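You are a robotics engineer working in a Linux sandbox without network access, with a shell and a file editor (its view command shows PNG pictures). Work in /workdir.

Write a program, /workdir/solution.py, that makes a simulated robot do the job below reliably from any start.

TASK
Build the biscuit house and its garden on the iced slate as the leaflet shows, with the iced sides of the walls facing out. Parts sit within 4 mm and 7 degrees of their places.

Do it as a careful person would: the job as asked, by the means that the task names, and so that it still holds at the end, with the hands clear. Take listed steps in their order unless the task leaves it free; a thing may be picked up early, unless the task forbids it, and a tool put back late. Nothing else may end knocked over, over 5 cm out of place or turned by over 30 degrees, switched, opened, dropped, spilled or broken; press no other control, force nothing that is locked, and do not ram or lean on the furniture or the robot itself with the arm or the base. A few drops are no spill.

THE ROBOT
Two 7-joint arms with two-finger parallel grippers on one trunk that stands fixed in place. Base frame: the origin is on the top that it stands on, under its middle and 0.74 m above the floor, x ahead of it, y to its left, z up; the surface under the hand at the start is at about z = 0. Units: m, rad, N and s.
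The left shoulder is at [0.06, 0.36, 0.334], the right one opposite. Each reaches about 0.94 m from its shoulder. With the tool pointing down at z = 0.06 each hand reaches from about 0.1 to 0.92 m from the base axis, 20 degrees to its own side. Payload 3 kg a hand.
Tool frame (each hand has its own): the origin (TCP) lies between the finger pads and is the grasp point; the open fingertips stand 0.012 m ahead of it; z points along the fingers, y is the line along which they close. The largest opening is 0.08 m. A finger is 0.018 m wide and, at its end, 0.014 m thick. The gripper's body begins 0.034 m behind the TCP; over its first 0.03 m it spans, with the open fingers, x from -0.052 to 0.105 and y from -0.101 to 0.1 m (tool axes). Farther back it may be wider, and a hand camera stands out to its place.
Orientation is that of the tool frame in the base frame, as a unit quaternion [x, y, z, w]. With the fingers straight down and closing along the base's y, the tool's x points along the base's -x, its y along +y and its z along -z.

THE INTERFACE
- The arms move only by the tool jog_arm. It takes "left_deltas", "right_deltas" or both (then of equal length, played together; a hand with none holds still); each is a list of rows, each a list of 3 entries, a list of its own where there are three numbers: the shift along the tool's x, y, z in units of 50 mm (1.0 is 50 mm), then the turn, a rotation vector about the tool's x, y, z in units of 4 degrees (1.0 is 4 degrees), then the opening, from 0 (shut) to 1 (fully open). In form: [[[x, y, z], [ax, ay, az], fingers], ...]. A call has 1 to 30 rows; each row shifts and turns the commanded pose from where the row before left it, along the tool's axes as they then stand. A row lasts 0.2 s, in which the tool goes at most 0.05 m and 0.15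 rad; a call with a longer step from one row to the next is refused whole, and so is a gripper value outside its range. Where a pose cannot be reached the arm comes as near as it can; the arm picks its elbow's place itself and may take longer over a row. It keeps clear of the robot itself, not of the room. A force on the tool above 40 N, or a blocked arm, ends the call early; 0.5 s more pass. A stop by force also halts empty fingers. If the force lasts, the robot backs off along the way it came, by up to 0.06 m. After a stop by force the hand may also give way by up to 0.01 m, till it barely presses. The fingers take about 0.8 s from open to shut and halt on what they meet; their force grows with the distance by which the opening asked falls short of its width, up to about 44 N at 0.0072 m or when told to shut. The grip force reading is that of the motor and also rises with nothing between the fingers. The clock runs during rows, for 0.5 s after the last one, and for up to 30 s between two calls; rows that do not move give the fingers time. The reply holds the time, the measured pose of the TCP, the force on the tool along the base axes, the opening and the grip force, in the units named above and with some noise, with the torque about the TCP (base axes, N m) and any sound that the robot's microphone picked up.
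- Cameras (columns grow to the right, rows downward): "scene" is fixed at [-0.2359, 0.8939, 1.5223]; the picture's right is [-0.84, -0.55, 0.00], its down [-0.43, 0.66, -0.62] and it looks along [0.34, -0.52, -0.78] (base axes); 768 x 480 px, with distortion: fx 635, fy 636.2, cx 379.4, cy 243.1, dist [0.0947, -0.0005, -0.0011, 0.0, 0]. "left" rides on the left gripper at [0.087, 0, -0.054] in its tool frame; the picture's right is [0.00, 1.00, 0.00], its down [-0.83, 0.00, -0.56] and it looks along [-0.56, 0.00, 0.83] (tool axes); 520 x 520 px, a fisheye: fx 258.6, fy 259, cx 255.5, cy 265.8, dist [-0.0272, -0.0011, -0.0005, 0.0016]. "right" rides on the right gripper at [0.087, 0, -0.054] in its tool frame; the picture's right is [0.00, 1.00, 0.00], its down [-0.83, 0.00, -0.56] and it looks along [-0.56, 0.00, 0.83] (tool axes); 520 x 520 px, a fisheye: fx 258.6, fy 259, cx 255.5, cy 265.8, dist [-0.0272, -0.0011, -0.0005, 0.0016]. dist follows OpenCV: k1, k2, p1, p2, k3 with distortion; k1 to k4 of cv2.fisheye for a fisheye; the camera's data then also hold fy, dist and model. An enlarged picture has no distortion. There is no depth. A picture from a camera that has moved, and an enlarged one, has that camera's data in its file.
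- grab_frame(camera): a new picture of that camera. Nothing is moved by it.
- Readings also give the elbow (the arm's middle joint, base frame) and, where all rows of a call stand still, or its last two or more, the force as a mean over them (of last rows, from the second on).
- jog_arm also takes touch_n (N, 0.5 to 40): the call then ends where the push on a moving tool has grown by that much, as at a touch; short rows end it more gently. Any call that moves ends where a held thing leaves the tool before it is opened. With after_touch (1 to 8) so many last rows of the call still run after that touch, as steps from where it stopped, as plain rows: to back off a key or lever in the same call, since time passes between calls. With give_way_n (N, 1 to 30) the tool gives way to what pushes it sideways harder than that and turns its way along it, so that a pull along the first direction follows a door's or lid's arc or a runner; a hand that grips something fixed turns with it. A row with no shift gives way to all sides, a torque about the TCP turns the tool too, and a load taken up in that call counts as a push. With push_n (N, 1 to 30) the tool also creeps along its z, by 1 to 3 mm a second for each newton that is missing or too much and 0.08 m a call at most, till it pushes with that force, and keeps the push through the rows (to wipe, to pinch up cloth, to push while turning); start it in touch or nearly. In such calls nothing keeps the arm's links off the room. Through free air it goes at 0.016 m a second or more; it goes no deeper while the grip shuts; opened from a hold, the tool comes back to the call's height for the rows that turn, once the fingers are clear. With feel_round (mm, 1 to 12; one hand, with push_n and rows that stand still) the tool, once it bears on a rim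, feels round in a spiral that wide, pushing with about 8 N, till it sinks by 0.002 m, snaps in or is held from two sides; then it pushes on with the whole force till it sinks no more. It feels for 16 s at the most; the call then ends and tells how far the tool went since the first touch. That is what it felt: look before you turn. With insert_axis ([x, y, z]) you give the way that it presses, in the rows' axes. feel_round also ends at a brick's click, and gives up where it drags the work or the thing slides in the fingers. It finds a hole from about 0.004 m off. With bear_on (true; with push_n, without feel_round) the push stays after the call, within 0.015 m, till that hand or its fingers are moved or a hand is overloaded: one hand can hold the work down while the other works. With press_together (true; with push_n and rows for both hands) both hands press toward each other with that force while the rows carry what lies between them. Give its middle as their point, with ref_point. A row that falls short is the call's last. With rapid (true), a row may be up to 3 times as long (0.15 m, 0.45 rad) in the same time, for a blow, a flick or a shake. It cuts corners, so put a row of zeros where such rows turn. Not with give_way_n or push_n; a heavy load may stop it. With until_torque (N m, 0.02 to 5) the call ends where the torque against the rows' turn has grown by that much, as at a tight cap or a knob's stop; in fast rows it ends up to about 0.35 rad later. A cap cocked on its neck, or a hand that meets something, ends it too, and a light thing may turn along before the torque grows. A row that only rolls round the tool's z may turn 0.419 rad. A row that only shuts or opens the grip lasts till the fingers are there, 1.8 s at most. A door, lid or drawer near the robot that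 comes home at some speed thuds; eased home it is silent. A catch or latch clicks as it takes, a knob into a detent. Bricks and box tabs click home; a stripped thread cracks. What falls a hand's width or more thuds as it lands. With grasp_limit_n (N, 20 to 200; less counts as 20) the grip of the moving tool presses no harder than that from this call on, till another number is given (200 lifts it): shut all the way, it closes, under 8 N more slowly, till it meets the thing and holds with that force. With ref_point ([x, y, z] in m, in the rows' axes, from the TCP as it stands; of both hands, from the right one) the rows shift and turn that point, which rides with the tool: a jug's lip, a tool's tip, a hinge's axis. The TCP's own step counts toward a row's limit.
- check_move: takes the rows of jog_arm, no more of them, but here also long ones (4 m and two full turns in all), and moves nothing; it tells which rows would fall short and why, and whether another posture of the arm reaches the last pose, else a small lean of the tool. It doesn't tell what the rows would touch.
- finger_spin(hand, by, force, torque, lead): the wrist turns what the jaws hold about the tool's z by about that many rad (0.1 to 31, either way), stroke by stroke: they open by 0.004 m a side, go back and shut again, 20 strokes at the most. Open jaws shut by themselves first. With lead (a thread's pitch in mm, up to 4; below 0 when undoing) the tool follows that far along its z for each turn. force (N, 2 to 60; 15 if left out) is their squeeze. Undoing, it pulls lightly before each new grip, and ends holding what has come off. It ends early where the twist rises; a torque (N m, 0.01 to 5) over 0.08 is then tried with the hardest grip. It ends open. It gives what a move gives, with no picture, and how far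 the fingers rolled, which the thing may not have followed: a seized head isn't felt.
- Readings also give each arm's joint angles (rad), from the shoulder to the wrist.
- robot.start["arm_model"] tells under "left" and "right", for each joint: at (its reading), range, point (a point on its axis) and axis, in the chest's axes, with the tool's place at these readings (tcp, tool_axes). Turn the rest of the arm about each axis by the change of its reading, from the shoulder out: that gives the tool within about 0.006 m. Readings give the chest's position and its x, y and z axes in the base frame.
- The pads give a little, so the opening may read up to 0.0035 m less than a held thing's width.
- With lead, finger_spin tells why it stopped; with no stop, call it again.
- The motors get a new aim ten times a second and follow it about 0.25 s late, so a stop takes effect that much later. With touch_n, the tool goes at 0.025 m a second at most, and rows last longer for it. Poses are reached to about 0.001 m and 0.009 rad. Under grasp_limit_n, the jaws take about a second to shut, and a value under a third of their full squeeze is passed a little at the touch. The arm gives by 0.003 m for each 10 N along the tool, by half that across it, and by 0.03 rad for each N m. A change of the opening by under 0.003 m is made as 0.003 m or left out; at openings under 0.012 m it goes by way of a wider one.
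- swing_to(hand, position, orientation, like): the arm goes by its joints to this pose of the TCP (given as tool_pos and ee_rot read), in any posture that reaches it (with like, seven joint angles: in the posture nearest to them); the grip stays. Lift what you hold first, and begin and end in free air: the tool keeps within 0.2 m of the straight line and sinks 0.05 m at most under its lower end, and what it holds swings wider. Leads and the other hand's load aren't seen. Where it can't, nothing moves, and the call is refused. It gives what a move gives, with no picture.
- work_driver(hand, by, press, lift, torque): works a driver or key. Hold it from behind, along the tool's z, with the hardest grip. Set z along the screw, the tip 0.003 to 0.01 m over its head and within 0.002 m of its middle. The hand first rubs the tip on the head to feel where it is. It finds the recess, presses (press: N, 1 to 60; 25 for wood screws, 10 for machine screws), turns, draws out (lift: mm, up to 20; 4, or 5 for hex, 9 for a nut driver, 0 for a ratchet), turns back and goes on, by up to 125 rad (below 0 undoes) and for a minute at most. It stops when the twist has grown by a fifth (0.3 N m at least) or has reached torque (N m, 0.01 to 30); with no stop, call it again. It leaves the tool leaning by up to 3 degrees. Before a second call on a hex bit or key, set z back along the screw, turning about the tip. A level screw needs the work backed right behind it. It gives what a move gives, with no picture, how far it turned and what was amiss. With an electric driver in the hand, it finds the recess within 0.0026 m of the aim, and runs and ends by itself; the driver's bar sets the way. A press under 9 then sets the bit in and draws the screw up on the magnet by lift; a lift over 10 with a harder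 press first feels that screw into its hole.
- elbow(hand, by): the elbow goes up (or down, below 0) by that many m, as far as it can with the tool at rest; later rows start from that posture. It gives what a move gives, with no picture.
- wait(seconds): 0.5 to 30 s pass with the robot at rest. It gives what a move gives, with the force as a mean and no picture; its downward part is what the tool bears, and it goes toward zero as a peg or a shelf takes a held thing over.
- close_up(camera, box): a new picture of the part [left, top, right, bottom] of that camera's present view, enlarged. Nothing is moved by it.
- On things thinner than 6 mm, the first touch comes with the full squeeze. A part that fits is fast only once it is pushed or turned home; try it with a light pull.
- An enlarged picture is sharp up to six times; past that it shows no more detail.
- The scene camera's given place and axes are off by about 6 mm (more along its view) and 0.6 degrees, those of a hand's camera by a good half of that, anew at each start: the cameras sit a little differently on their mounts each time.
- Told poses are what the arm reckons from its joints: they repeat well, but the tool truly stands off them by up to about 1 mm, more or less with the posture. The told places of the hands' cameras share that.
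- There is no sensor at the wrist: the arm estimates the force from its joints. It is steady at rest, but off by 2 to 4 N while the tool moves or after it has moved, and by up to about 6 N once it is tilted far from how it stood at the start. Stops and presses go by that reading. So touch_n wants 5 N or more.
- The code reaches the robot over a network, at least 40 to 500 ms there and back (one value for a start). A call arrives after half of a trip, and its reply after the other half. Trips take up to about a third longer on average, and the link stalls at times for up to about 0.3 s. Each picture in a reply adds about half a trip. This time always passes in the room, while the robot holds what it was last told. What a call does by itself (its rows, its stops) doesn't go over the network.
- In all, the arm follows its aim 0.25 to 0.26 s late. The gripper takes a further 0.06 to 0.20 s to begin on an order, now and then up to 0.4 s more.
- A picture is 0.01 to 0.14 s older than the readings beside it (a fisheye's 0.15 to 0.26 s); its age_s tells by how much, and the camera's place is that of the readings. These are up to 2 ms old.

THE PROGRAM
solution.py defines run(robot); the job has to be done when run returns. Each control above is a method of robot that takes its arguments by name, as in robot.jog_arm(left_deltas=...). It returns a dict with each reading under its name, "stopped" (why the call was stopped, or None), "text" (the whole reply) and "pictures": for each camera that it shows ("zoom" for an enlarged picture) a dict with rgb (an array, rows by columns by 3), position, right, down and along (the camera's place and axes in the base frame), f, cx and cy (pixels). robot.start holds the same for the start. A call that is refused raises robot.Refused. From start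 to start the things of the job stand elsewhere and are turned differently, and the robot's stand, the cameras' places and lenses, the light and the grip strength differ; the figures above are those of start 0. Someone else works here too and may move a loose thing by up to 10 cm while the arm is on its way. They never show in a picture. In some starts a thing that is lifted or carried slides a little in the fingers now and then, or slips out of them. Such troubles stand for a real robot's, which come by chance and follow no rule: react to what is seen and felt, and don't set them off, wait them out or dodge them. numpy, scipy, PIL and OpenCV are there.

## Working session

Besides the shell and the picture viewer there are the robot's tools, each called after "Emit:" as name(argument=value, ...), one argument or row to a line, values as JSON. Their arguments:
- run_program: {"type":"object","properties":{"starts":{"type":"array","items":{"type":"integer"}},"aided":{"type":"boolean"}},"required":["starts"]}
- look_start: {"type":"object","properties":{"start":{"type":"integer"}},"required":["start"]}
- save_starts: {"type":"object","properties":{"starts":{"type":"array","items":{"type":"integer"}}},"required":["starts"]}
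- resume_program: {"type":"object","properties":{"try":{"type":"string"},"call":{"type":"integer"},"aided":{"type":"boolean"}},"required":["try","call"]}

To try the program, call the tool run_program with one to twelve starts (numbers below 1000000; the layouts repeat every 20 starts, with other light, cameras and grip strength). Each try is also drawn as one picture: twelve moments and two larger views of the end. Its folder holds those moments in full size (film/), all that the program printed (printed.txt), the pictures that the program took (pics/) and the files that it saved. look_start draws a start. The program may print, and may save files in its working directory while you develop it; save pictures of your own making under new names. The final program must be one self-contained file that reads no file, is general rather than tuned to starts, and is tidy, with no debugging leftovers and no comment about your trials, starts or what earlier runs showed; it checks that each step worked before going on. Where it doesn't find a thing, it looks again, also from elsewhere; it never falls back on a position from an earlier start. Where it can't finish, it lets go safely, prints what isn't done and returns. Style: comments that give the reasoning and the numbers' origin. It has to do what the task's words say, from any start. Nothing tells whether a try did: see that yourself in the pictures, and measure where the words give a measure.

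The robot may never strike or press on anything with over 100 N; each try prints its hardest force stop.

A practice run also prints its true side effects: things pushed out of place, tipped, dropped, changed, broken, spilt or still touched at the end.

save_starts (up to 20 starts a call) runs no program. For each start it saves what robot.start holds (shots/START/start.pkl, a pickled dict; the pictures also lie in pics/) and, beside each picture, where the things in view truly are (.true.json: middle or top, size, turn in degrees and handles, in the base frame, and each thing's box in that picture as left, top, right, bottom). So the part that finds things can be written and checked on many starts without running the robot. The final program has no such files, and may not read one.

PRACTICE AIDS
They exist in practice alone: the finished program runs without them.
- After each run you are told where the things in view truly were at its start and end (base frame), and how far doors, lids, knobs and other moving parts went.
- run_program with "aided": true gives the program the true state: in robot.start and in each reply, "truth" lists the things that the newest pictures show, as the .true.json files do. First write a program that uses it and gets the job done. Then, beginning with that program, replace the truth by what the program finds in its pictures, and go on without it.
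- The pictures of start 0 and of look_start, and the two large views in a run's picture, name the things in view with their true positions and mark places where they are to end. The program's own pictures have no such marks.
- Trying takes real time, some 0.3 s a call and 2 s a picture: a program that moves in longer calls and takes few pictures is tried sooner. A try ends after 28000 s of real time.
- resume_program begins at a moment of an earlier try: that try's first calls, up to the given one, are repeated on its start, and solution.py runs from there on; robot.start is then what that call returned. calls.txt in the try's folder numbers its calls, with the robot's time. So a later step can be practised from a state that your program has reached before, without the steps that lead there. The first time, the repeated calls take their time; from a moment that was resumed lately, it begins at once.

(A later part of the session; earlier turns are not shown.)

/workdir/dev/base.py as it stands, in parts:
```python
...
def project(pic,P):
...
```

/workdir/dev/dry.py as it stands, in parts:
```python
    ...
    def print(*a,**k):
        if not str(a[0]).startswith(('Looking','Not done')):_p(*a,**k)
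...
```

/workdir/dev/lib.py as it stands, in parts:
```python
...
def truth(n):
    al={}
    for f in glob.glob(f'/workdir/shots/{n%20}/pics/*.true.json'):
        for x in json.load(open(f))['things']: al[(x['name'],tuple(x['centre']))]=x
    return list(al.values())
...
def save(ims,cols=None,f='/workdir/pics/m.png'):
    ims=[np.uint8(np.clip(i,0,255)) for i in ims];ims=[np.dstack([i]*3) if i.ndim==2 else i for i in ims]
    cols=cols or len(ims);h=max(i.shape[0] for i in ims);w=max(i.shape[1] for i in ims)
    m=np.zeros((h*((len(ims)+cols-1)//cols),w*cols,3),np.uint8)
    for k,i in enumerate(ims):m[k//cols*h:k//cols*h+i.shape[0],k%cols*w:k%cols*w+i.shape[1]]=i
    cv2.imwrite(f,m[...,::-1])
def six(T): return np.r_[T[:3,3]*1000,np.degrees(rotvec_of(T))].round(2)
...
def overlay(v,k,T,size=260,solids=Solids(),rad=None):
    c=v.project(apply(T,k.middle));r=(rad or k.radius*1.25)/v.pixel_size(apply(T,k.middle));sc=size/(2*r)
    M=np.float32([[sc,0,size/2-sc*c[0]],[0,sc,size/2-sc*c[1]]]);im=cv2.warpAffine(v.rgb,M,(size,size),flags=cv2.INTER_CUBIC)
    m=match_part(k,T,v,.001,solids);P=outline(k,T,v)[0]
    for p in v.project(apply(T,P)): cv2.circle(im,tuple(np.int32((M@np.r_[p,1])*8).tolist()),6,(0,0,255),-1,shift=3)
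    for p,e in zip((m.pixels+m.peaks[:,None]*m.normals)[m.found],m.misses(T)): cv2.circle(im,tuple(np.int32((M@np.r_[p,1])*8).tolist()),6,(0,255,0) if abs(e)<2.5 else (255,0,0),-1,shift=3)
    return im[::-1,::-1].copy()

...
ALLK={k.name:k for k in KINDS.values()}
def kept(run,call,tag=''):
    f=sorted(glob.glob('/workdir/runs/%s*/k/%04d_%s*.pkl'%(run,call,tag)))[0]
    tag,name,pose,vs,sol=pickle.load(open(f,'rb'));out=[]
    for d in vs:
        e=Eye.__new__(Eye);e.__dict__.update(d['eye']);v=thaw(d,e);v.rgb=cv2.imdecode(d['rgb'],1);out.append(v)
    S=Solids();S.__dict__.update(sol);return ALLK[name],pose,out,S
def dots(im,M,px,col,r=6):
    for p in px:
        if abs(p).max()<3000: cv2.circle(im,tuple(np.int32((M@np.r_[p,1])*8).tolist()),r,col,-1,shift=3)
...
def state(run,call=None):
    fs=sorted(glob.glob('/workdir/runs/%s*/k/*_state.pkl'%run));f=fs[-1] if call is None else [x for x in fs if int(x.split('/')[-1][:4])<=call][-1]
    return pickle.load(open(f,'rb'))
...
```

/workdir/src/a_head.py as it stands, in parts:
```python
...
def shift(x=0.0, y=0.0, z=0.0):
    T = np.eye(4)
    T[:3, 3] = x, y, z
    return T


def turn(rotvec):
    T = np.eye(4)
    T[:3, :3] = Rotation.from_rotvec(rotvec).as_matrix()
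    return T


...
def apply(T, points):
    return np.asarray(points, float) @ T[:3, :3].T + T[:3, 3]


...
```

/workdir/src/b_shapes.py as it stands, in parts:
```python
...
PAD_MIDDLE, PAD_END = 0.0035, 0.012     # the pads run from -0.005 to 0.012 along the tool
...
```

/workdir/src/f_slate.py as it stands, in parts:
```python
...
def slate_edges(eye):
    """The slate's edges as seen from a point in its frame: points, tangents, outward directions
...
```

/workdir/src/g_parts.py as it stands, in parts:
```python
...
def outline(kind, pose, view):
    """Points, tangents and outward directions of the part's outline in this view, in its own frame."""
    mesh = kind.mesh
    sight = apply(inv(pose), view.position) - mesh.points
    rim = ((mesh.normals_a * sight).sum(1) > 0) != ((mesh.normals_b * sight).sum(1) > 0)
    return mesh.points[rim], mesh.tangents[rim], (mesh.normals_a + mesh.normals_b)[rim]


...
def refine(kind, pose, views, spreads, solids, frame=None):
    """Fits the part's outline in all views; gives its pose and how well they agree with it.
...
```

View /workdir/pics/m.png

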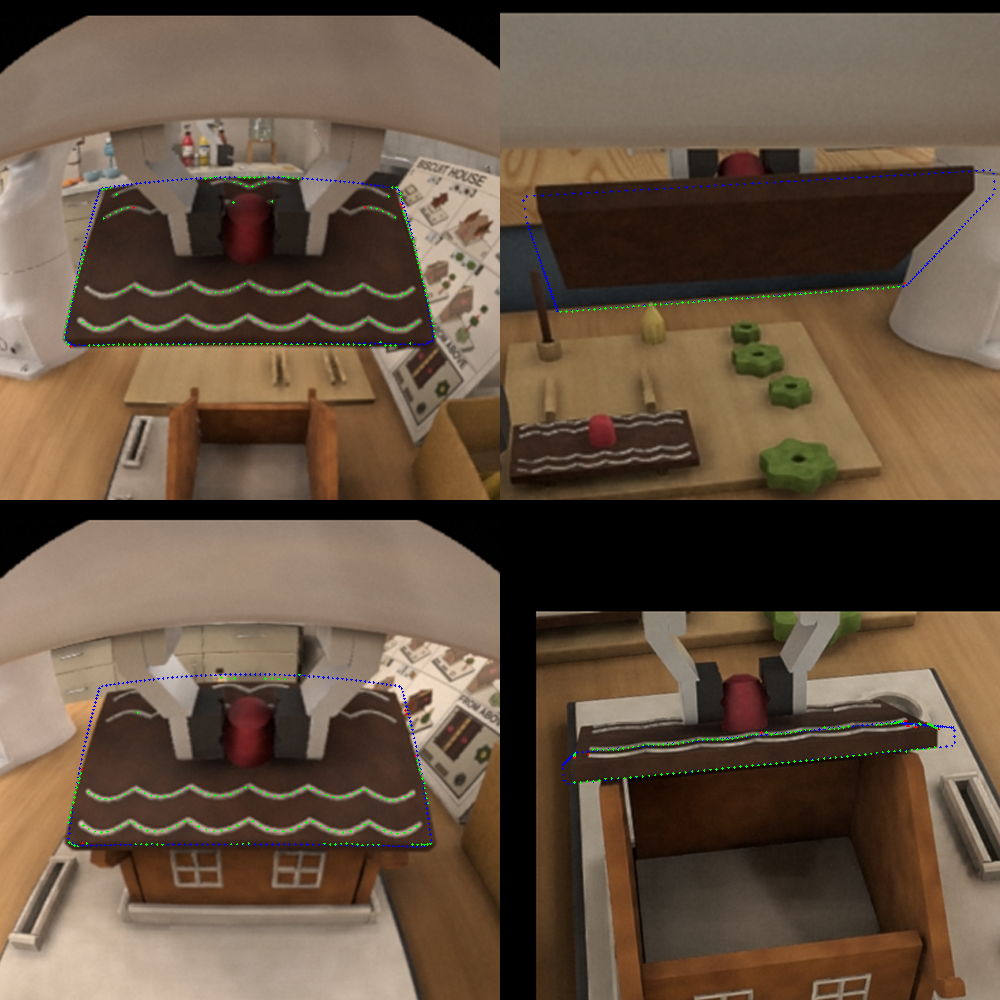

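```bash
cd /workdir; export OMP_NUM_THREADS=1; grep -E "^ *(269|273|276|282|288) +slate" runs/023_start66/log.txt; cat > /tmp/a.py <<'E'
import sys;sys.path.insert(0,'/workdir/dev')
from lib import *
ims=[]
st=state('023_start66',254)
for c in (273,282):
  k,T,vs,S=kept('023_start66',c,'gauge')
  v=vs[1]
  print(v.lens.focal,v.lens.centre,v.lens.size,v.position,six(T),six(inv(st['slate'])@T))
  sc=800/v.rgb.shape[1];M=np.float32([[sc,0,0],[0,sc,0]]);im=cv2.warpAffine(v.rgb,M,(800,800),flags=cv2.INTER_CUBIC)
  dots(im,M,v.project(apply(st['slate'],slate_edges(apply(inv(st['slate']),v.position))[0])),(255,0,255))
  for n,P,i in st['parts']:
    if i is not None: dots(im,M,v.project(apply(P,outline(ALLK[n],P,v)[0])),(0,255,255))
  dots(im,M,v.project(apply(T,k.mesh.points)),(0,0,255))
  ims.append(im[::-1,::-1])
save(ims,2)
E
python /tmp/a.py
```

```text
[693.8 693.8] [357.8 310.6] [520 520] [0.4071 0.321  0.2999] [358.69  65.25 100.54  27.16 -28.46  85.14] [ -1.07  25.76 100.54  55.05  -0.56 171.14]
[696.1 696.1] [361.8 325.7] [520 520] [0.407  0.3184 0.3025] [358.82  75.11  85.26  28.49 -29.66  85.1 ] [ -10.93   25.62   85.26  -57.52    0.39 -170.54]
```

View /workdir/pics/m.png

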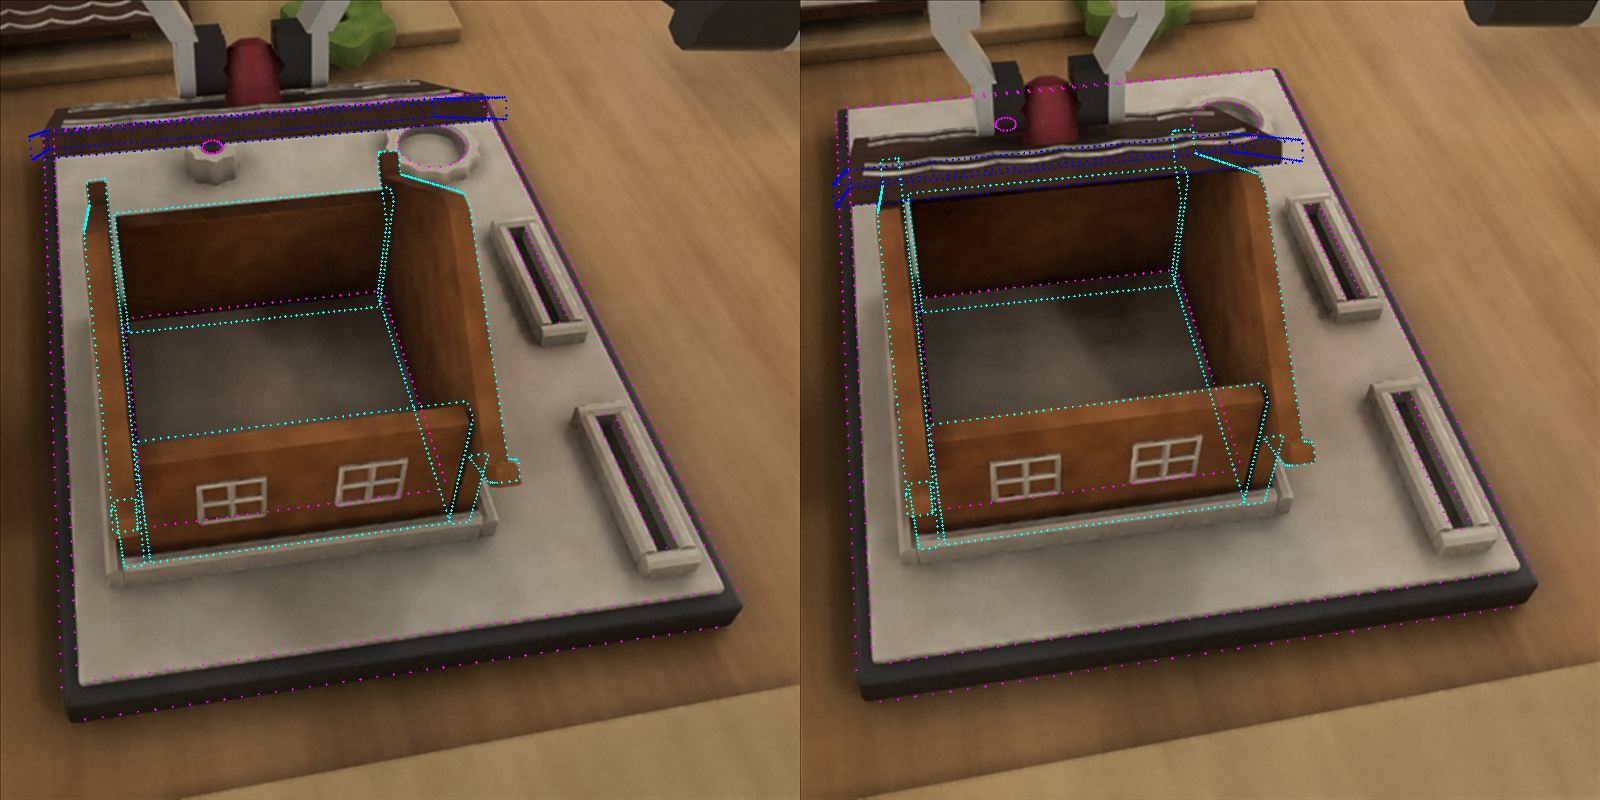

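```bash
cd /workdir; export OMP_NUM_THREADS=1; cat > /tmp/a.py <<'E'
import sys;sys.path.insert(0,'/workdir/dev')
from lib import *
for n in range(20):
    print(n,[ (x['size']) for x in truth(n) if x['name']=='biscuit roof'],[ (x['size']) for x in truth(n) if x['name'] in('wafer roll','door gable')])
E
python /tmp/a.py; grep -h -A8 "PLAN roof" runs/023_start7[04]/log.txt | grep -E "PLAN|confirm|held|grip" | cut -c1-170
```

```text
0 [[0.07, 0.132, 0.026], [0.07, 0.132, 0.026]] [[0.14, 0.007, 0.088], [0.014, 0.12, 0.014]]
1 [[0.07, 0.132, 0.026], [0.07, 0.132, 0.026]] [[0.14, 0.007, 0.088], [0.014, 0.12, 0.014]]
2 [[0.07, 0.132, 0.026], [0.07, 0.132, 0.026]] [[0.14, 0.007, 0.088], [0.014, 0.12, 0.014]]
3 [[0.07, 0.132, 0.026], [0.07, 0.132, 0.026]] [[0.14, 0.007, 0.088], [0.014, 0.12, 0.014]]
4 [[0.07, 0.132, 0.026], [0.07, 0.132, 0.026]] [[0.14, 0.007, 0.088], [0.014, 0.12, 0.014]]
5 [[0.07, 0.132, 0.026], [0.07, 0.132, 0.026]] [[0.14, 0.007, 0.088], [0.014, 0.12, 0.014]]
6 [[0.07, 0.132, 0.026], [0.07, 0.132, 0.026]] [[0.14, 0.007, 0.088], [0.014, 0.12, 0.014]]
7 [[0.07, 0.132, 0.026], [0.07, 0.132, 0.026]] [[0.14, 0.007, 0.088], [0.014, 0.12, 0.014]]
8 [[0.07, 0.132, 0.026], [0.07, 0.132, 0.026]] [[0.14, 0.007, 0.088], [0.014, 0.12, 0.014]]
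9 [[0.07, 0.132, 0.026], [0.07, 0.132, 0.026]] [[0.14, 0.007, 0.088], [0.014, 0.12, 0.014]]
10 [[0.07, 0.132, 0.026], [0.07, 0.132, 0.026]] [[0.14, 0.007, 0.088], [0.014, 0.12, 0.014]]
11 [[0.07, 0.132, 0.026], [0.07, 0.132, 0.026]] [[0.14, 0.007, 0.088], [0.014, 0.12, 0.014]]
12 [[0.07, 0.132, 0.026], [0.07, 0.132, 0.026]] [[0.14, 0.007, 0.088], [0.014, 0.12, 0.014]]
13 [[0.07, 0.132, 0.026], [0.07, 0.132, 0.026]] [[0.14, 0.007, 0.088], [0.014, 0.12, 0.014]]
14 [[0.07, 0.132, 0.026], [0.07, 0.132, 0.026]] [[0.14, 0.007, 0.088], [0.014, 0.12, 0.014]]
15 [[0.07, 0.132, 0.026], [0.07, 0.132, 0.026]] [[0.14, 0.007, 0.088], [0.014, 0.12, 0.014]]
16 [[0.07, 0.132, 0.026], [0.07, 0.132, 0.026]] [[0.14, 0.007, 0.088], [0.014, 0.12, 0.014]]
17 [[0.07, 0.132, 0.026], [0.07, 0.132, 0.026]] [[0.14, 0.007, 0.088], [0.014, 0.12, 0.014]]
18 [[0.07, 0.132, 0.026], [0.07, 0.132, 0.026]] [[0.14, 0.007, 0.088], [0.014, 0.12, 0.014]]
19 [[0.07, 0.132, 0.026], [0.07, 0.132, 0.026]] [[0.14, 0.007, 0.088], [0.014, 0.12, 0.014]]
 241 PLAN roof right 0.45 [0.6 -0.6 22.4 -63.5 -153.3 -8.4]
 244  confirm roof 0.75 1.0 [-0.7 0.0 2.2 -0.3 0.6 0.1]
 248  grip 0.0165 0.018 [0.3 0.1 0.2 0.3 0.0 -0.1]
 255   held [(338, 0.9), (317, 0.94), (206, 0.82)] [-1.3, 2.2, -0.7, 0.1, 0.2, 0.2, -0.5, 0.3, 0.4, -0.0, -0.3, -0.6]
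 259   held [(271, 0.97), (317, 0.97), (162, 0.79)] [-0.8, 1.4, -0.5, 0.1, 0.1, 0.1, 0.3, 0.1, -0.1, 0.0, 0.4, -0.1]
 271 PLAN roof right 1.24 [1.2 -1.2 23.4 -58.0 -140.0 -15.5]
 275  confirm roof 0.75 0.99 [-1.2 0.2 1.5 0.0 0.7 -0.1]
 278  grip 0.0165 0.018 [0.3 -0.2 0.3 0.1 0.0 0.2]
 291   held [(289, 0.99), (279, 0.98), (160, 0.86)] [0.1, 1.4, -0.5, 0.1, 0.2, 0.1, -0.6, 0.0, 0.5, 0.2, 0.4, -0.4]
 295   held [(147, 0.99), (277, 0.99), (206, 0.94)] [0.3, 0.7, -0.7, 0.1, -0.1, 0.1, 0.1, -0.2, -0.2, 0.0, -0.1, 0.2]
 224 PLAN roof right 0.35 [0.9 -0.0 22.4 0.0 -165.0 -0.0]
 227  confirm roof 0.79 1.0 [-0.8 -1.3 2.0 -0.2 0.8 0.1]
 230  grip 0.0169 0.018 [0.4 -0.1 0.9 0.0 0.1 -0.3]
 237   held [(416, 0.88), (290, 0.92), (206, 0.96)] [-0.5, 0.9, -0.3, 0.1, -0.1, 0.0, -1.1, 0.2, -0.2, 0.2, -0.3, 0.0]
 241   held [(210, 0.96), (291, 0.93), (174, 0.75)] [-0.5, 0.3, 0.2, -0.0, 0.1, 0.1, 0.5, 0.0, 0.1, -0.2, -0.0, -0.2]
 241   held [(210, 0.96), (291, 0.93), (174, 0.75)] [-0.5, 0.3, 0.2, -0.0, 0.1, 0.1, 0.5, -0.0, 0.1, -0.2, 0.0, -0.2]
 251 PLAN roof right 0.95 [0.6 -0.6 22.4 -63.5 -153.3 -8.4]
 255  confirm roof 0.74 1.0 [-0.3 0.1 1.4 -0.2 1.0 0.1]
 260  grip 0.0166 0.018 [-0.2 -0.1 -0.0 0.0 -0.1 0.2]
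 310 PLAN roof right 1.07 [1.2 1.2 23.4 58.0 -140.0 15.5]
 313  confirm roof 0.72 0.95 [-0.1 -0.9 1.5 0.1 0.9 0.3]
 319  grip 0.0166 0.018 [-0.1 0.5 -0.6 -0.1 -0.1 -0.0]
 329   held [(243, 0.97), (289, 0.97), (206, 0.87)] [0.5, -0.8, -0.5, -0.0, 0.0, -0.1, -0.0, 0.5, 0.4, -0.4, -0.4, 0.5]
 333   held [(244, 1.0), (280, 0.91), (206, 0.88)] [0.7, -0.5, 1.1, -0.0, 0.1, -0.0, -0.6, 0.1, 0.3, 1.3, -1.5, 0.9]
```

```bash
cd /workdir; export OMP_NUM_THREADS=1; cat > /tmp/a.py <<'E'
import sys;sys.path.insert(0,'/workdir/dev')
from lib import *
ims=[]
for run,c in (('023_start66',269),('023_start66',282),('023_start63',311)):
  k,T,vs,S=kept(run,c,'gauge')
  pads=vs[0].tool@shift(z=PAD_MIDDLE)
  res=[]
  for a in range(-24,25,8):
    for dx in (-.012,-.006,0,.006,.012):
      for dz in (-.006,0,.006):
        P=pads@shift(dx,0,dz)@turn(radians(a)*Y)@inv(pads)@T
        p,ag=refine(k,P,vs,[.003,.001,.003,.02,.1,.04],S,frame=pads)
        res.append((ag,p))
  res.sort(key=lambda r:-r[0])
  print(run,c,'was',six(inv(T)@vs[0].tool))
  for ag,p in res[:3]: print('  ',round(ag,2),six(inv(p)@vs[0].tool))
  ims+=[overlay(v,k,res[0][1],500,S) for v in vs]
save(ims,2)
E
python /tmp/a.py
```

```text
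023_start66 269 was [  -1.53   -0.42   28.18   -1.05 -160.62    0.82]
   0.7 [  -1.85   -0.49   28.37   -0.27 -160.82    0.66]
   0.69 [  -1.77   -0.54   28.3    -0.75 -160.71    0.73]
   0.69 [  -1.8    -0.5    28.31   -0.97 -160.69    0.76]
023_start66 282 was [  -0.89   -0.9    27.23   -0.23 -156.84    0.31]
   0.63 [   0.26   -3.56   24.03   -0.97 -162.96    0.04]
   0.63 [   0.24   -3.55   24.04   -1.   -162.96    0.04]
   0.63 [   0.26   -3.54   24.05   -0.94 -162.94    0.04]
023_start63 311 was [   0.14    2.12   31.77   -2.42 -155.41    2.08]
   0.58 [   1.02    3.83   22.48    0.35 -164.15    0.59]
   0.58 [   1.01    3.84   22.49    0.33 -164.18    0.62]
   0.58 [   1.05    3.81   22.45    0.37 -164.1     0.56]
```

View /workdir/pics/m.png

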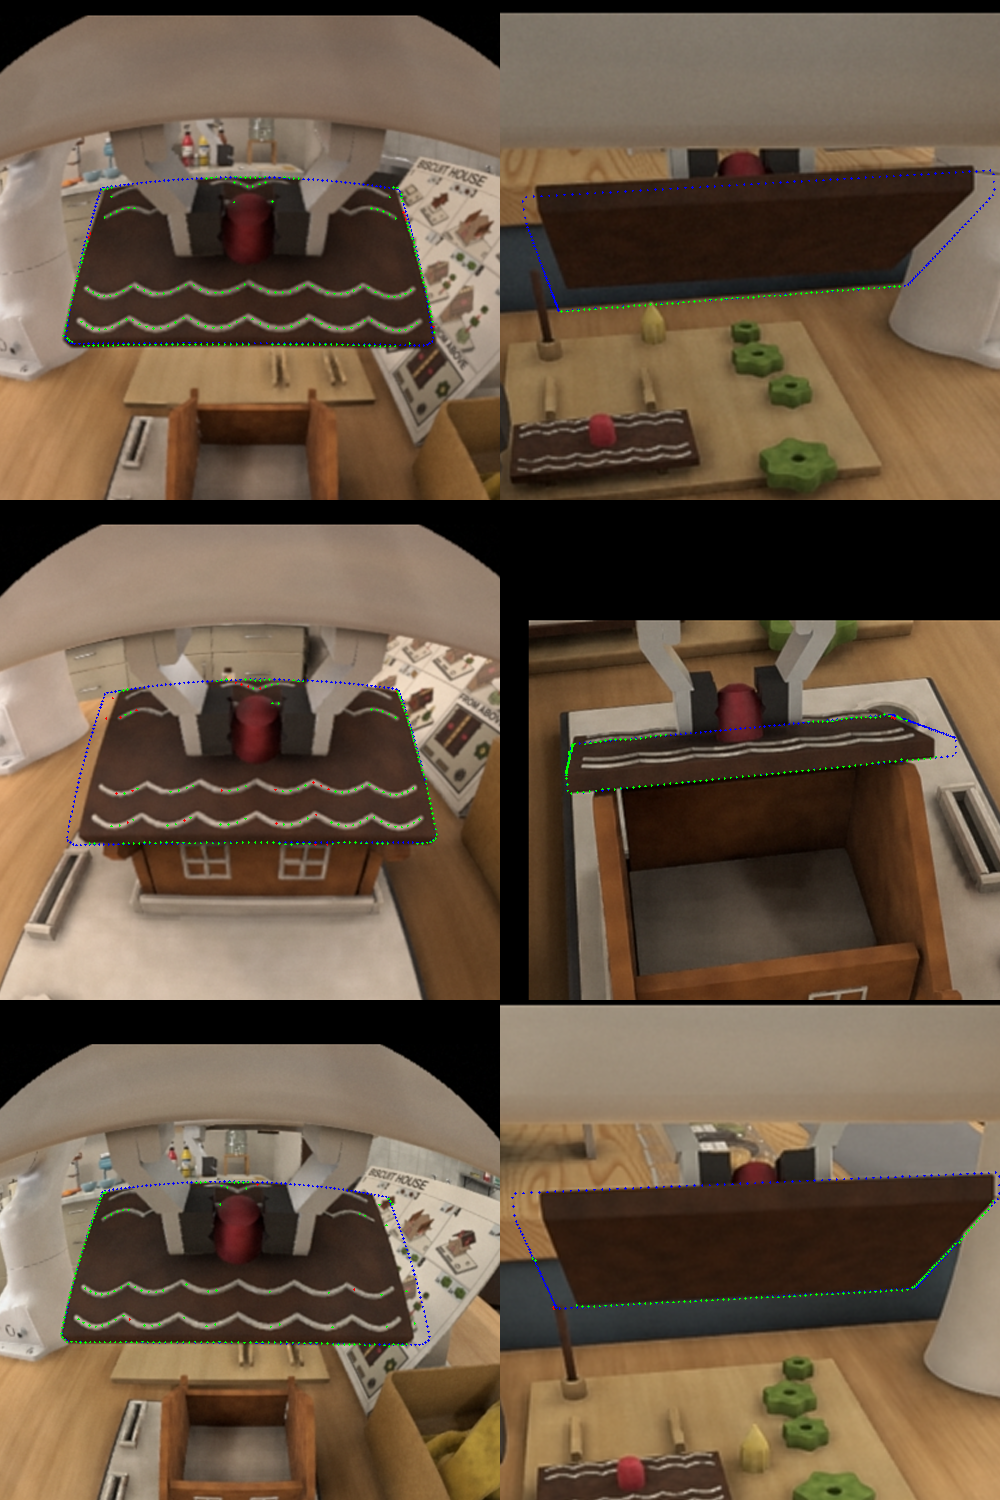

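```bash
cd /workdir; ls runs/023_start66 runs/023_start63; for f in runs/02[013]_start*/log.txt runs/01[5-9]_start*/log.txt; do awk -v f=$f '/PLAN roof/{p=$0;s=1} s==1&&/ grip /{g=$3;s=2} s==2&&/held/{split(p,a,"["); print f, a[2], g, $3,$4,$5,$6,$7,$8; s=0}' $f; done | sed 's/runs\///;s/\/log.txt//' | cut -c1-150
```

```text
runs/023_start63:
calls.txt
film.png
k
log.txt
printed.txt
solution.py
trace.txt

runs/023_start66:
calls.txt
film.png
k
log.txt
printed.txt
solution.py
trace.txt
021_start48 0.9 -0.0 22.4 0.0 -165.0 -0.0] 0.0166 [(392, 0.91), (286, 0.89), (136, 0.87)]
021_start48 0.6 -0.6 22.4 -63.5 -153.3 -8.4] 0.0166 [(310, 0.91), (317, 0.93), (227, 0.74)]
021_start49 1.7 -0.0 23.4 0.0 -150.0 -0.0] 0.0168 [(404, 0.97), (261, 0.97), (206, 0.57)]
021_start49 0.6 0.6 22.4 63.5 -153.3 8.4] 0.0164 [(299, 0.81), (290, 0.96), (321, 0.88)]
021_start51 -0.6 -0.6 22.4 -159.8 -66.2 -21.0] 0.0166 [(438, 0.96), (318, 0.89), (206, 0.66)]
021_start51 0.6 -0.6 22.4 -63.5 -153.3 -8.4] 0.0166 [(321, 0.95), (317, 0.92), (200, 0.9)]
021_start52 0.9 0.0 22.4 -178.5 0.0 23.5] 0.0166 [(337, 0.8), (311, 0.81), (196, 0.85)]
021_start52 0.6 -0.6 22.4 -63.5 -153.3 -8.4] 0.0166 [(297, 0.95), (316, 0.97), (162, 0.8)]
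021_start54 0.9 0.0 22.4 -0.0 -165.0 0.0] 0.0166 [(396, 0.88), (289, 0.9), (206, 0.98)]
021_start54 0.6 -0.6 22.4 -63.5 -153.3 -8.4] 0.0164 [(307, 0.97), (298, 0.89), (206, 0.83)]
021_start55 0.6 -0.6 22.4 -63.5 -153.3 -8.4] 0.0165 [(377, 0.85), (300, 0.9), (322, 0.83)]
021_start55 0.6 -0.6 22.4 -63.5 -153.3 -8.4] 0.0165 [(320, 0.98), (300, 0.92), (147, 0.8)]
021_start58 0.9 -0.0 22.4 -0.0 -165.0 -0.0] 0.0168 [(382, 0.93), (290, 0.88), (206, 0.82)]
021_start58 0.6 -0.6 22.4 -63.5 -153.3 -8.4] 0.0165 [(316, 0.91), (299, 0.93), (291, 0.97)]
021_start59 0.9 -0.0 22.4 -0.0 -165.0 -0.0] 0.0168 [(374, 0.91), (283, 0.94), (191, 0.7)]
021_start59 -1.2 1.2 23.4 151.2 -62.6 40.5] 0.0166 [(280, 1.0), (298, 0.95), (206, 0.77)]
021_start60 1.8 0.0 23.4 0.0 -150.0 0.0] 0.0167 [(392, 0.95), (289, 1.0), (206, 0.82)]
021_start60 0.0 -0.0 20.5 68.9 166.3 -0.0] 0.0165 [(348, 0.81), (313, 0.76), (258, 0.9)]
021_start65 -0.9 0.0 22.4 0.0 165.0 -0.0] 0.0168 [(312, 0.81), (303, 0.88), (191, 0.61)]
021_start65 -0.0 0.0 20.5 68.9 166.3 -0.0] 0.0166 [(328, 0.82), (317, 0.85), (287, 0.78)]
023_start61 -1.7 -0.0 23.4 173.9 -0.0 46.6] 0.0168 [(383, 0.97), (291, 1.0), (206, 0.88)]
023_start61 0.6 -0.6 22.4 -63.5 -153.3 -8.4] 0.0163 [(310, 0.87), (295, 0.93), (297, 0.98)]
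023_start63 0.9 0.0 22.4 0.0 -165.0 0.0] 0.016 [(411, 0.88), (287, 0.53), (194, 0.32)]
023_start63 0.6 -0.6 22.4 -63.5 -153.3 -8.4] 0.0164 [(396, 0.91), (302, 0.94), (250, 0.7)]
023_start66 0.9 -0.0 22.4 -0.0 -165.0 -0.0] 0.0162 [(400, 0.86), (292, 0.73), (126, 0.52)]
023_start66 0.6 -0.6 22.4 -63.5 -153.3 -8.4] 0.0162 [(400, 0.87), (314, 0.85), (120, 0.78)]
023_start67 0.9 0.0 22.4 -0.0 -165.0 0.0] 0.0168 [(382, 0.88), (289, 0.93), (206, 0.97)]
023_start67 0.6 -0.6 22.4 -63.5 -153.3 -8.4] 0.0164 [(323, 0.99), (314, 0.92), (206, 0.8)]
023_start68 0.9 0.0 22.4 -0.0 -165.0 0.0] 0.0168 [(409, 0.92), (290, 0.9), (206, 0.86)]
023_start68 0.6 -0.6 22.4 -63.5 -153.3 -8.4] 0.0164 [(330, 0.95), (312, 0.94), (232, 0.79)]
023_start70 0.6 -0.6 22.4 -63.5 -153.3 -8.4] 0.0165 [(338, 0.9), (317, 0.94), (206, 0.82)]
023_start70 1.2 -1.2 23.4 -58.0 -140.0 -15.5] 0.0165 [(289, 0.99), (279, 0.98), (160, 0.86)]
023_start71 -0.6 -0.6 22.4 -159.8 -66.2 -21.0] 0.0164 [(435, 0.94), (310, 0.9), (206, 0.63)]
023_start71 0.6 -0.6 22.4 -63.5 -153.3 -8.4] 0.0164 [(317, 0.91), (313, 0.93), (138, 0.85)]
023_start72 -0.6 -0.6 22.4 -159.8 -66.2 -21.0] 0.0166 [(440, 0.97), (304, 0.96), (206, 0.74)]
023_start72 0.6 -0.6 22.4 -63.5 -153.3 -8.4] 0.0166 [(297, 0.96), (308, 0.94), (206, 0.85)]
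023_start74 0.9 -0.0 22.4 0.0 -165.0 -0.0] 0.0169 [(416, 0.88), (290, 0.92), (206, 0.96)]
023_start74 1.2 1.2 23.4 58.0 -140.0 15.5] 0.0166 [(243, 0.97), (289, 0.97), (206, 0.87)]
023_start77 0.9 -0.0 22.4 -178.5 0.0 23.5] 0.0168 [(309, 0.83), (308, 0.81), (193, 1.0)]
023_start77 0.6 -0.6 22.4 -63.5 -153.3 -8.4] 0.0164 [(288, 0.84), (321, 0.96), (323, 0.81)]
015_start10 0.0 0.0 20.5 127.3 127.3 -0.0] 0.0168 [(256, 0.96), (246, 0.93), (161, 0.74)]
015_start10 -0.6 -0.6 22.4 -159.8 -66.2 -21.0] 0.0166 [(341, 0.99), (324, 0.88), (206, 0.64)]
015_start18 0.0 -0.0 20.5 127.3 127.3 -0.0] 0.0167 [(349, 0.94), (245, 0.85), (200, 0.82)]
015_start18 -0.0 0.0 20.5 0.0 180.0 -0.0] 0.0167 [(243, 0.91), (283, 0.8), (310, 0.7)]
015_start2 0.0 0.0 20.5 127.3 127.3 -0.0] 0.0167 [(272, 1.0), (251, 0.87), (122, 0.95)]
015_start4 0.0 0.0 20.5 127.3 127.3 -0.0] 0.0168 [(345, 0.94), (252, 0.73), (206, 0.87)]
015_start4 -0.6 -0.6 22.4 -159.8 -66.2 -21.0] 0.0165 [(340, 0.99), (313, 0.96), (206, 0.96)]
015_start6 0.0 -0.0 20.5 -180.0 0.0 0.0] 0.0168 [(224, 0.92), (283, 0.94), (164, 0.97)]
015_start6 0.0 0.0 20.5 127.3 127.3 -0.0] 0.0168 [(260, 0.65), (252, 0.86), (171, 0.71)]
016_start10 0.0 0.0 20.5 127.3 127.3 -0.0] 0.0168 [(259, 0.95), (249, 0.89), (285, 0.82)]
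016_start10 -0.6 -0.6 22.4 -159.8 -66.2 -21.0] 0.0166 [(344, 0.99), (319, 0.9), (319, 0.91)]
016_start13 0.0 0.0 20.5 127.3 127.3 -0.0] 0.0163 [(283, 0.82), (249, 0.69), (113, 0.9)]
016_start16 0.0 -0.0 20.5 -180.0 0.0 0.0] 0.0165 [(183, 0.99), (283, 0.94), (117, 0.81)]
016_start16 -1.2 1.2 23.4 151.2 -62.6 40.5] 0.0165 [(290, 0.99), (265, 0.96), (206, 0.83)]
016_start3 0.0 0.0 20.5 127.3 127.3 -0.0] 0.0166 [(342, 0.99), (249, 0.82), (165, 0.72)]
016_start3 -0.0 0.0 20.5 0.0 180.0 -0.0] 0.0164 [(233, 0.97), (294, 0.58), (299, 0.51)]
016_start4 -0.0 0.0 20.5 127.3 127.3 -0.0] 0.0168 [(252, 0.94), (252, 0.88), (162, 1.0)]
016_start4 -0.6 -0.6 22.4 -159.8 -66.2 -21.0] 0.0165 [(340, 0.99), (312, 0.96), (312, 0.96)]
016_start5 0.0 0.0 20.5 127.3 127.3 -0.0] 0.0169 [(330, 0.88), (247, 0.84), (156, 0.82)]
016_start5 0.6 0.6 22.4 63.5 -153.3 8.4] 0.0165 [(311, 0.97), (313, 0.9), (183, 0.83)]
016_start6 0.0 0.0 20.5 -180.0 0.0 0.0] 0.0168 [(221, 0.85), (292, 0.92), (164, 0.97)]
016_start6 0.0 0.0 20.5 127.3 127.3 -0.0] 0.0168 [(255, 0.7), (253, 0.81), (164, 0.84)]
018_start20 1.7 -0.0 23.4 0.0 -150.0 0.0] 0.0167 [(405, 0.91), (285, 0.99), (206, 0.83)]
018_start20 0.6 -0.6 22.4 -63.5 -153.3 -8.4] 0.0162 [(318, 0.87), (315, 0.84), (206, 0.85)]
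018_start23 0.9 0.0 22.4 -0.0 -165.0 -0.0] 0.0167 [(391, 0.91), (286, 0.92), (136, 0.86)]
018_start23 0.6 -0.6 22.4 -63.5 -153.3 -8.4] 0.0165 [(307, 0.9), (318, 0.95), (303, 0.98)]
018_start24 0.9 -0.0 22.4 0.0 -165.0 0.0] 0.0168 [(392, 0.88), (273, 0.9), (206, 0.97)]
018_start24 0.6 -0.6 22.4 -63.5 -153.3 -8.4] 0.0165 [(311, 1.0), (317, 0.87), (127, 0.8)]
018_start26 0.9 -0.0 22.4 -0.0 -165.0 -0.0] 0.0168 [(369, 0.85), (288, 0.93), (206, 0.92)]
018_start26 0.6 -0.6 22.4 -63.5 -153.3 -8.4] 0.0166 [(310, 0.82), (314, 0.89), (206, 0.65)]
018_start27 0.9 0.0 22.4 0.0 -165.0 0.0] 0.0167 [(390, 0.88), (276, 0.93), (206, 0.97)]
018_start27 -0.0 0.0 20.5 68.9 166.3 -0.0] 0.0164 [(374, 0.93), (313, 0.78), (114, 0.85)]
018_start33 0.9 -0.0 22.4 0.0 -165.0 -0.0] 0.0166 [(396, 0.88), (290, 0.93), (195, 0.78)]
018_start33 -1.2 1.2 23.4 151.2 -62.6 40.5] 0.0163 [(283, 0.98), (276, 0.96), (206, 0.84)]
018_start36 0.9 0.0 22.4 0.0 -165.0 0.0] 0.0167 [(395, 0.91), (270, 0.87), (303, 0.83)]
018_start36 -1.2 1.2 23.4 151.2 -62.6 40.5] 0.0165 [(244, 1.0), (256, 0.96), (206, 0.86)]
```

```bash
cd /workdir; export OMP_NUM_THREADS=1; sed -n 258,266p runs/023_start66/calls.txt | cut -c1-250; awk '$1>=259&&$1<=285' runs/023_start66/trace.txt | sed -E 's/\[[^]]*\] (\[[^]]*\]|None) (0\.0)/ \2/' | cut -c1-150 | grep right; cat runs/023_start66/printed.txt | tail -5
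```

```text
258 527.0 s jog_arm
259 528.2 s jog_arm
260 529.3 s jog_arm
261 531.6 s jog_arm
262 533.6 s jog_arm
263 535.7 s jog_arm
264 537.9 s jog_arm
265 540.4 s swing_to
266 544.8 s swing_to
259 528.2 1338 jog_arm right [420.3 -260.7 66.3 119.2 -119.2 15.6]  0.0277 [0.0, 1.1, 2.6] []
260 529.3 1339 jog_arm right [420.3 -260.7 65.1 119.2 -119.2 15.6]  0.0277 [0.5, -0.3, 2.6] []
261 531.6 1344 jog_arm right [419.8 -261.0 40.8 119.2 -119.2 15.6]  0.0277 [1.3, 1.5, 2.1] []
262 533.6 1350 jog_arm right [419.8 -261.0 40.8 119.2 -119.2 15.6]  0.0162 [1.5, 1.7, 2.1] []
263 535.7 1356 jog_arm right [420.1 -261.0 60.3 119.2 -119.2 15.6]  0.0158 [1.7, 0.7, -3.5] []
264 537.9 1362 jog_arm right [419.9 -261.7 240.6 119.1 -119.1 15.6]  0.0158 [1.2, 1.4, -1.8] []
265 540.4 1370 swing_to right [358.5 54.0 239.7 -115.2 117.7 20.2]  0.0158 [2.3, -1.4, -1.7] []
269 546.2 1392 grab_frame right [358.7 53.8 239.8 -115.1 117.6 20.2]  0.0158 None 
270 550.6 1401 jog_arm right [358.0 49.6 137.7 -115.7 121.2 15.7]  0.0158 [1.1, 1.2, -0.7] []
271 552.4 1407 jog_arm right [359.0 48.7 121.6 -116.2 120.6 15.9]  0.0158 [0.8, 1.0, -0.8] []
273 552.4 1412 grab_frame right [359.0 48.7 121.6 -116.2 120.6 15.9]  0.0158 None 
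274 556.1 1420 jog_arm right [359.2 50.6 121.6 -116.7 121.3 15.6]  0.0158 [1.8, -0.6, 0.6] []
276 556.1 1426 grab_frame right [359.2 50.6 121.6 -116.7 121.3 15.6]  0.0158 None 
277 561.0 1435 jog_arm right [359.0 58.4 109.5 -118.5 121.0 14.7]  0.0158 [1.3, 0.2, -0.6] []
278 562.1 1437 jog_arm right [360.0 57.8 110.1 -118.5 121.2 14.7]  0.0158 [0.5, 1.2, -0.7] []
279 563.2 1440 jog_arm right [359.1 58.2 110.0 -118.4 121.1 14.7]  0.0158 [0.6, 1.5, -1.0] []
280 565.2 1446 jog_arm right [359.4 58.1 106.4 -117.7 121.3 14.3]  0.0158 [0.9, 0.6, 0.2] []
282 565.2 1451 grab_frame right [359.4 58.1 106.4 -117.7 121.3 14.3]  0.0158 None 
283 570.2 1461 jog_arm right [359.7 57.4 106.7 -119.2 122.8 12.4]  0.0158 [0.7, 1.0, -0.2] []
284 572.2 1467 jog_arm right [359.7 57.3 106.7 -119.2 122.8 12.4]  0.0257 [0.5, 0.9, 0.3] []
285 574.5 1471 jog_arm right [359.6 57.7 131.8 -119.2 122.8 12.4]  0.0257 [1.5, 1.3, -0.5] []
Looking again: no roof was found.
Looking again: no roof was found.
Looking again: no roof was found.
Looking again: no roof was found.
dev cap
```

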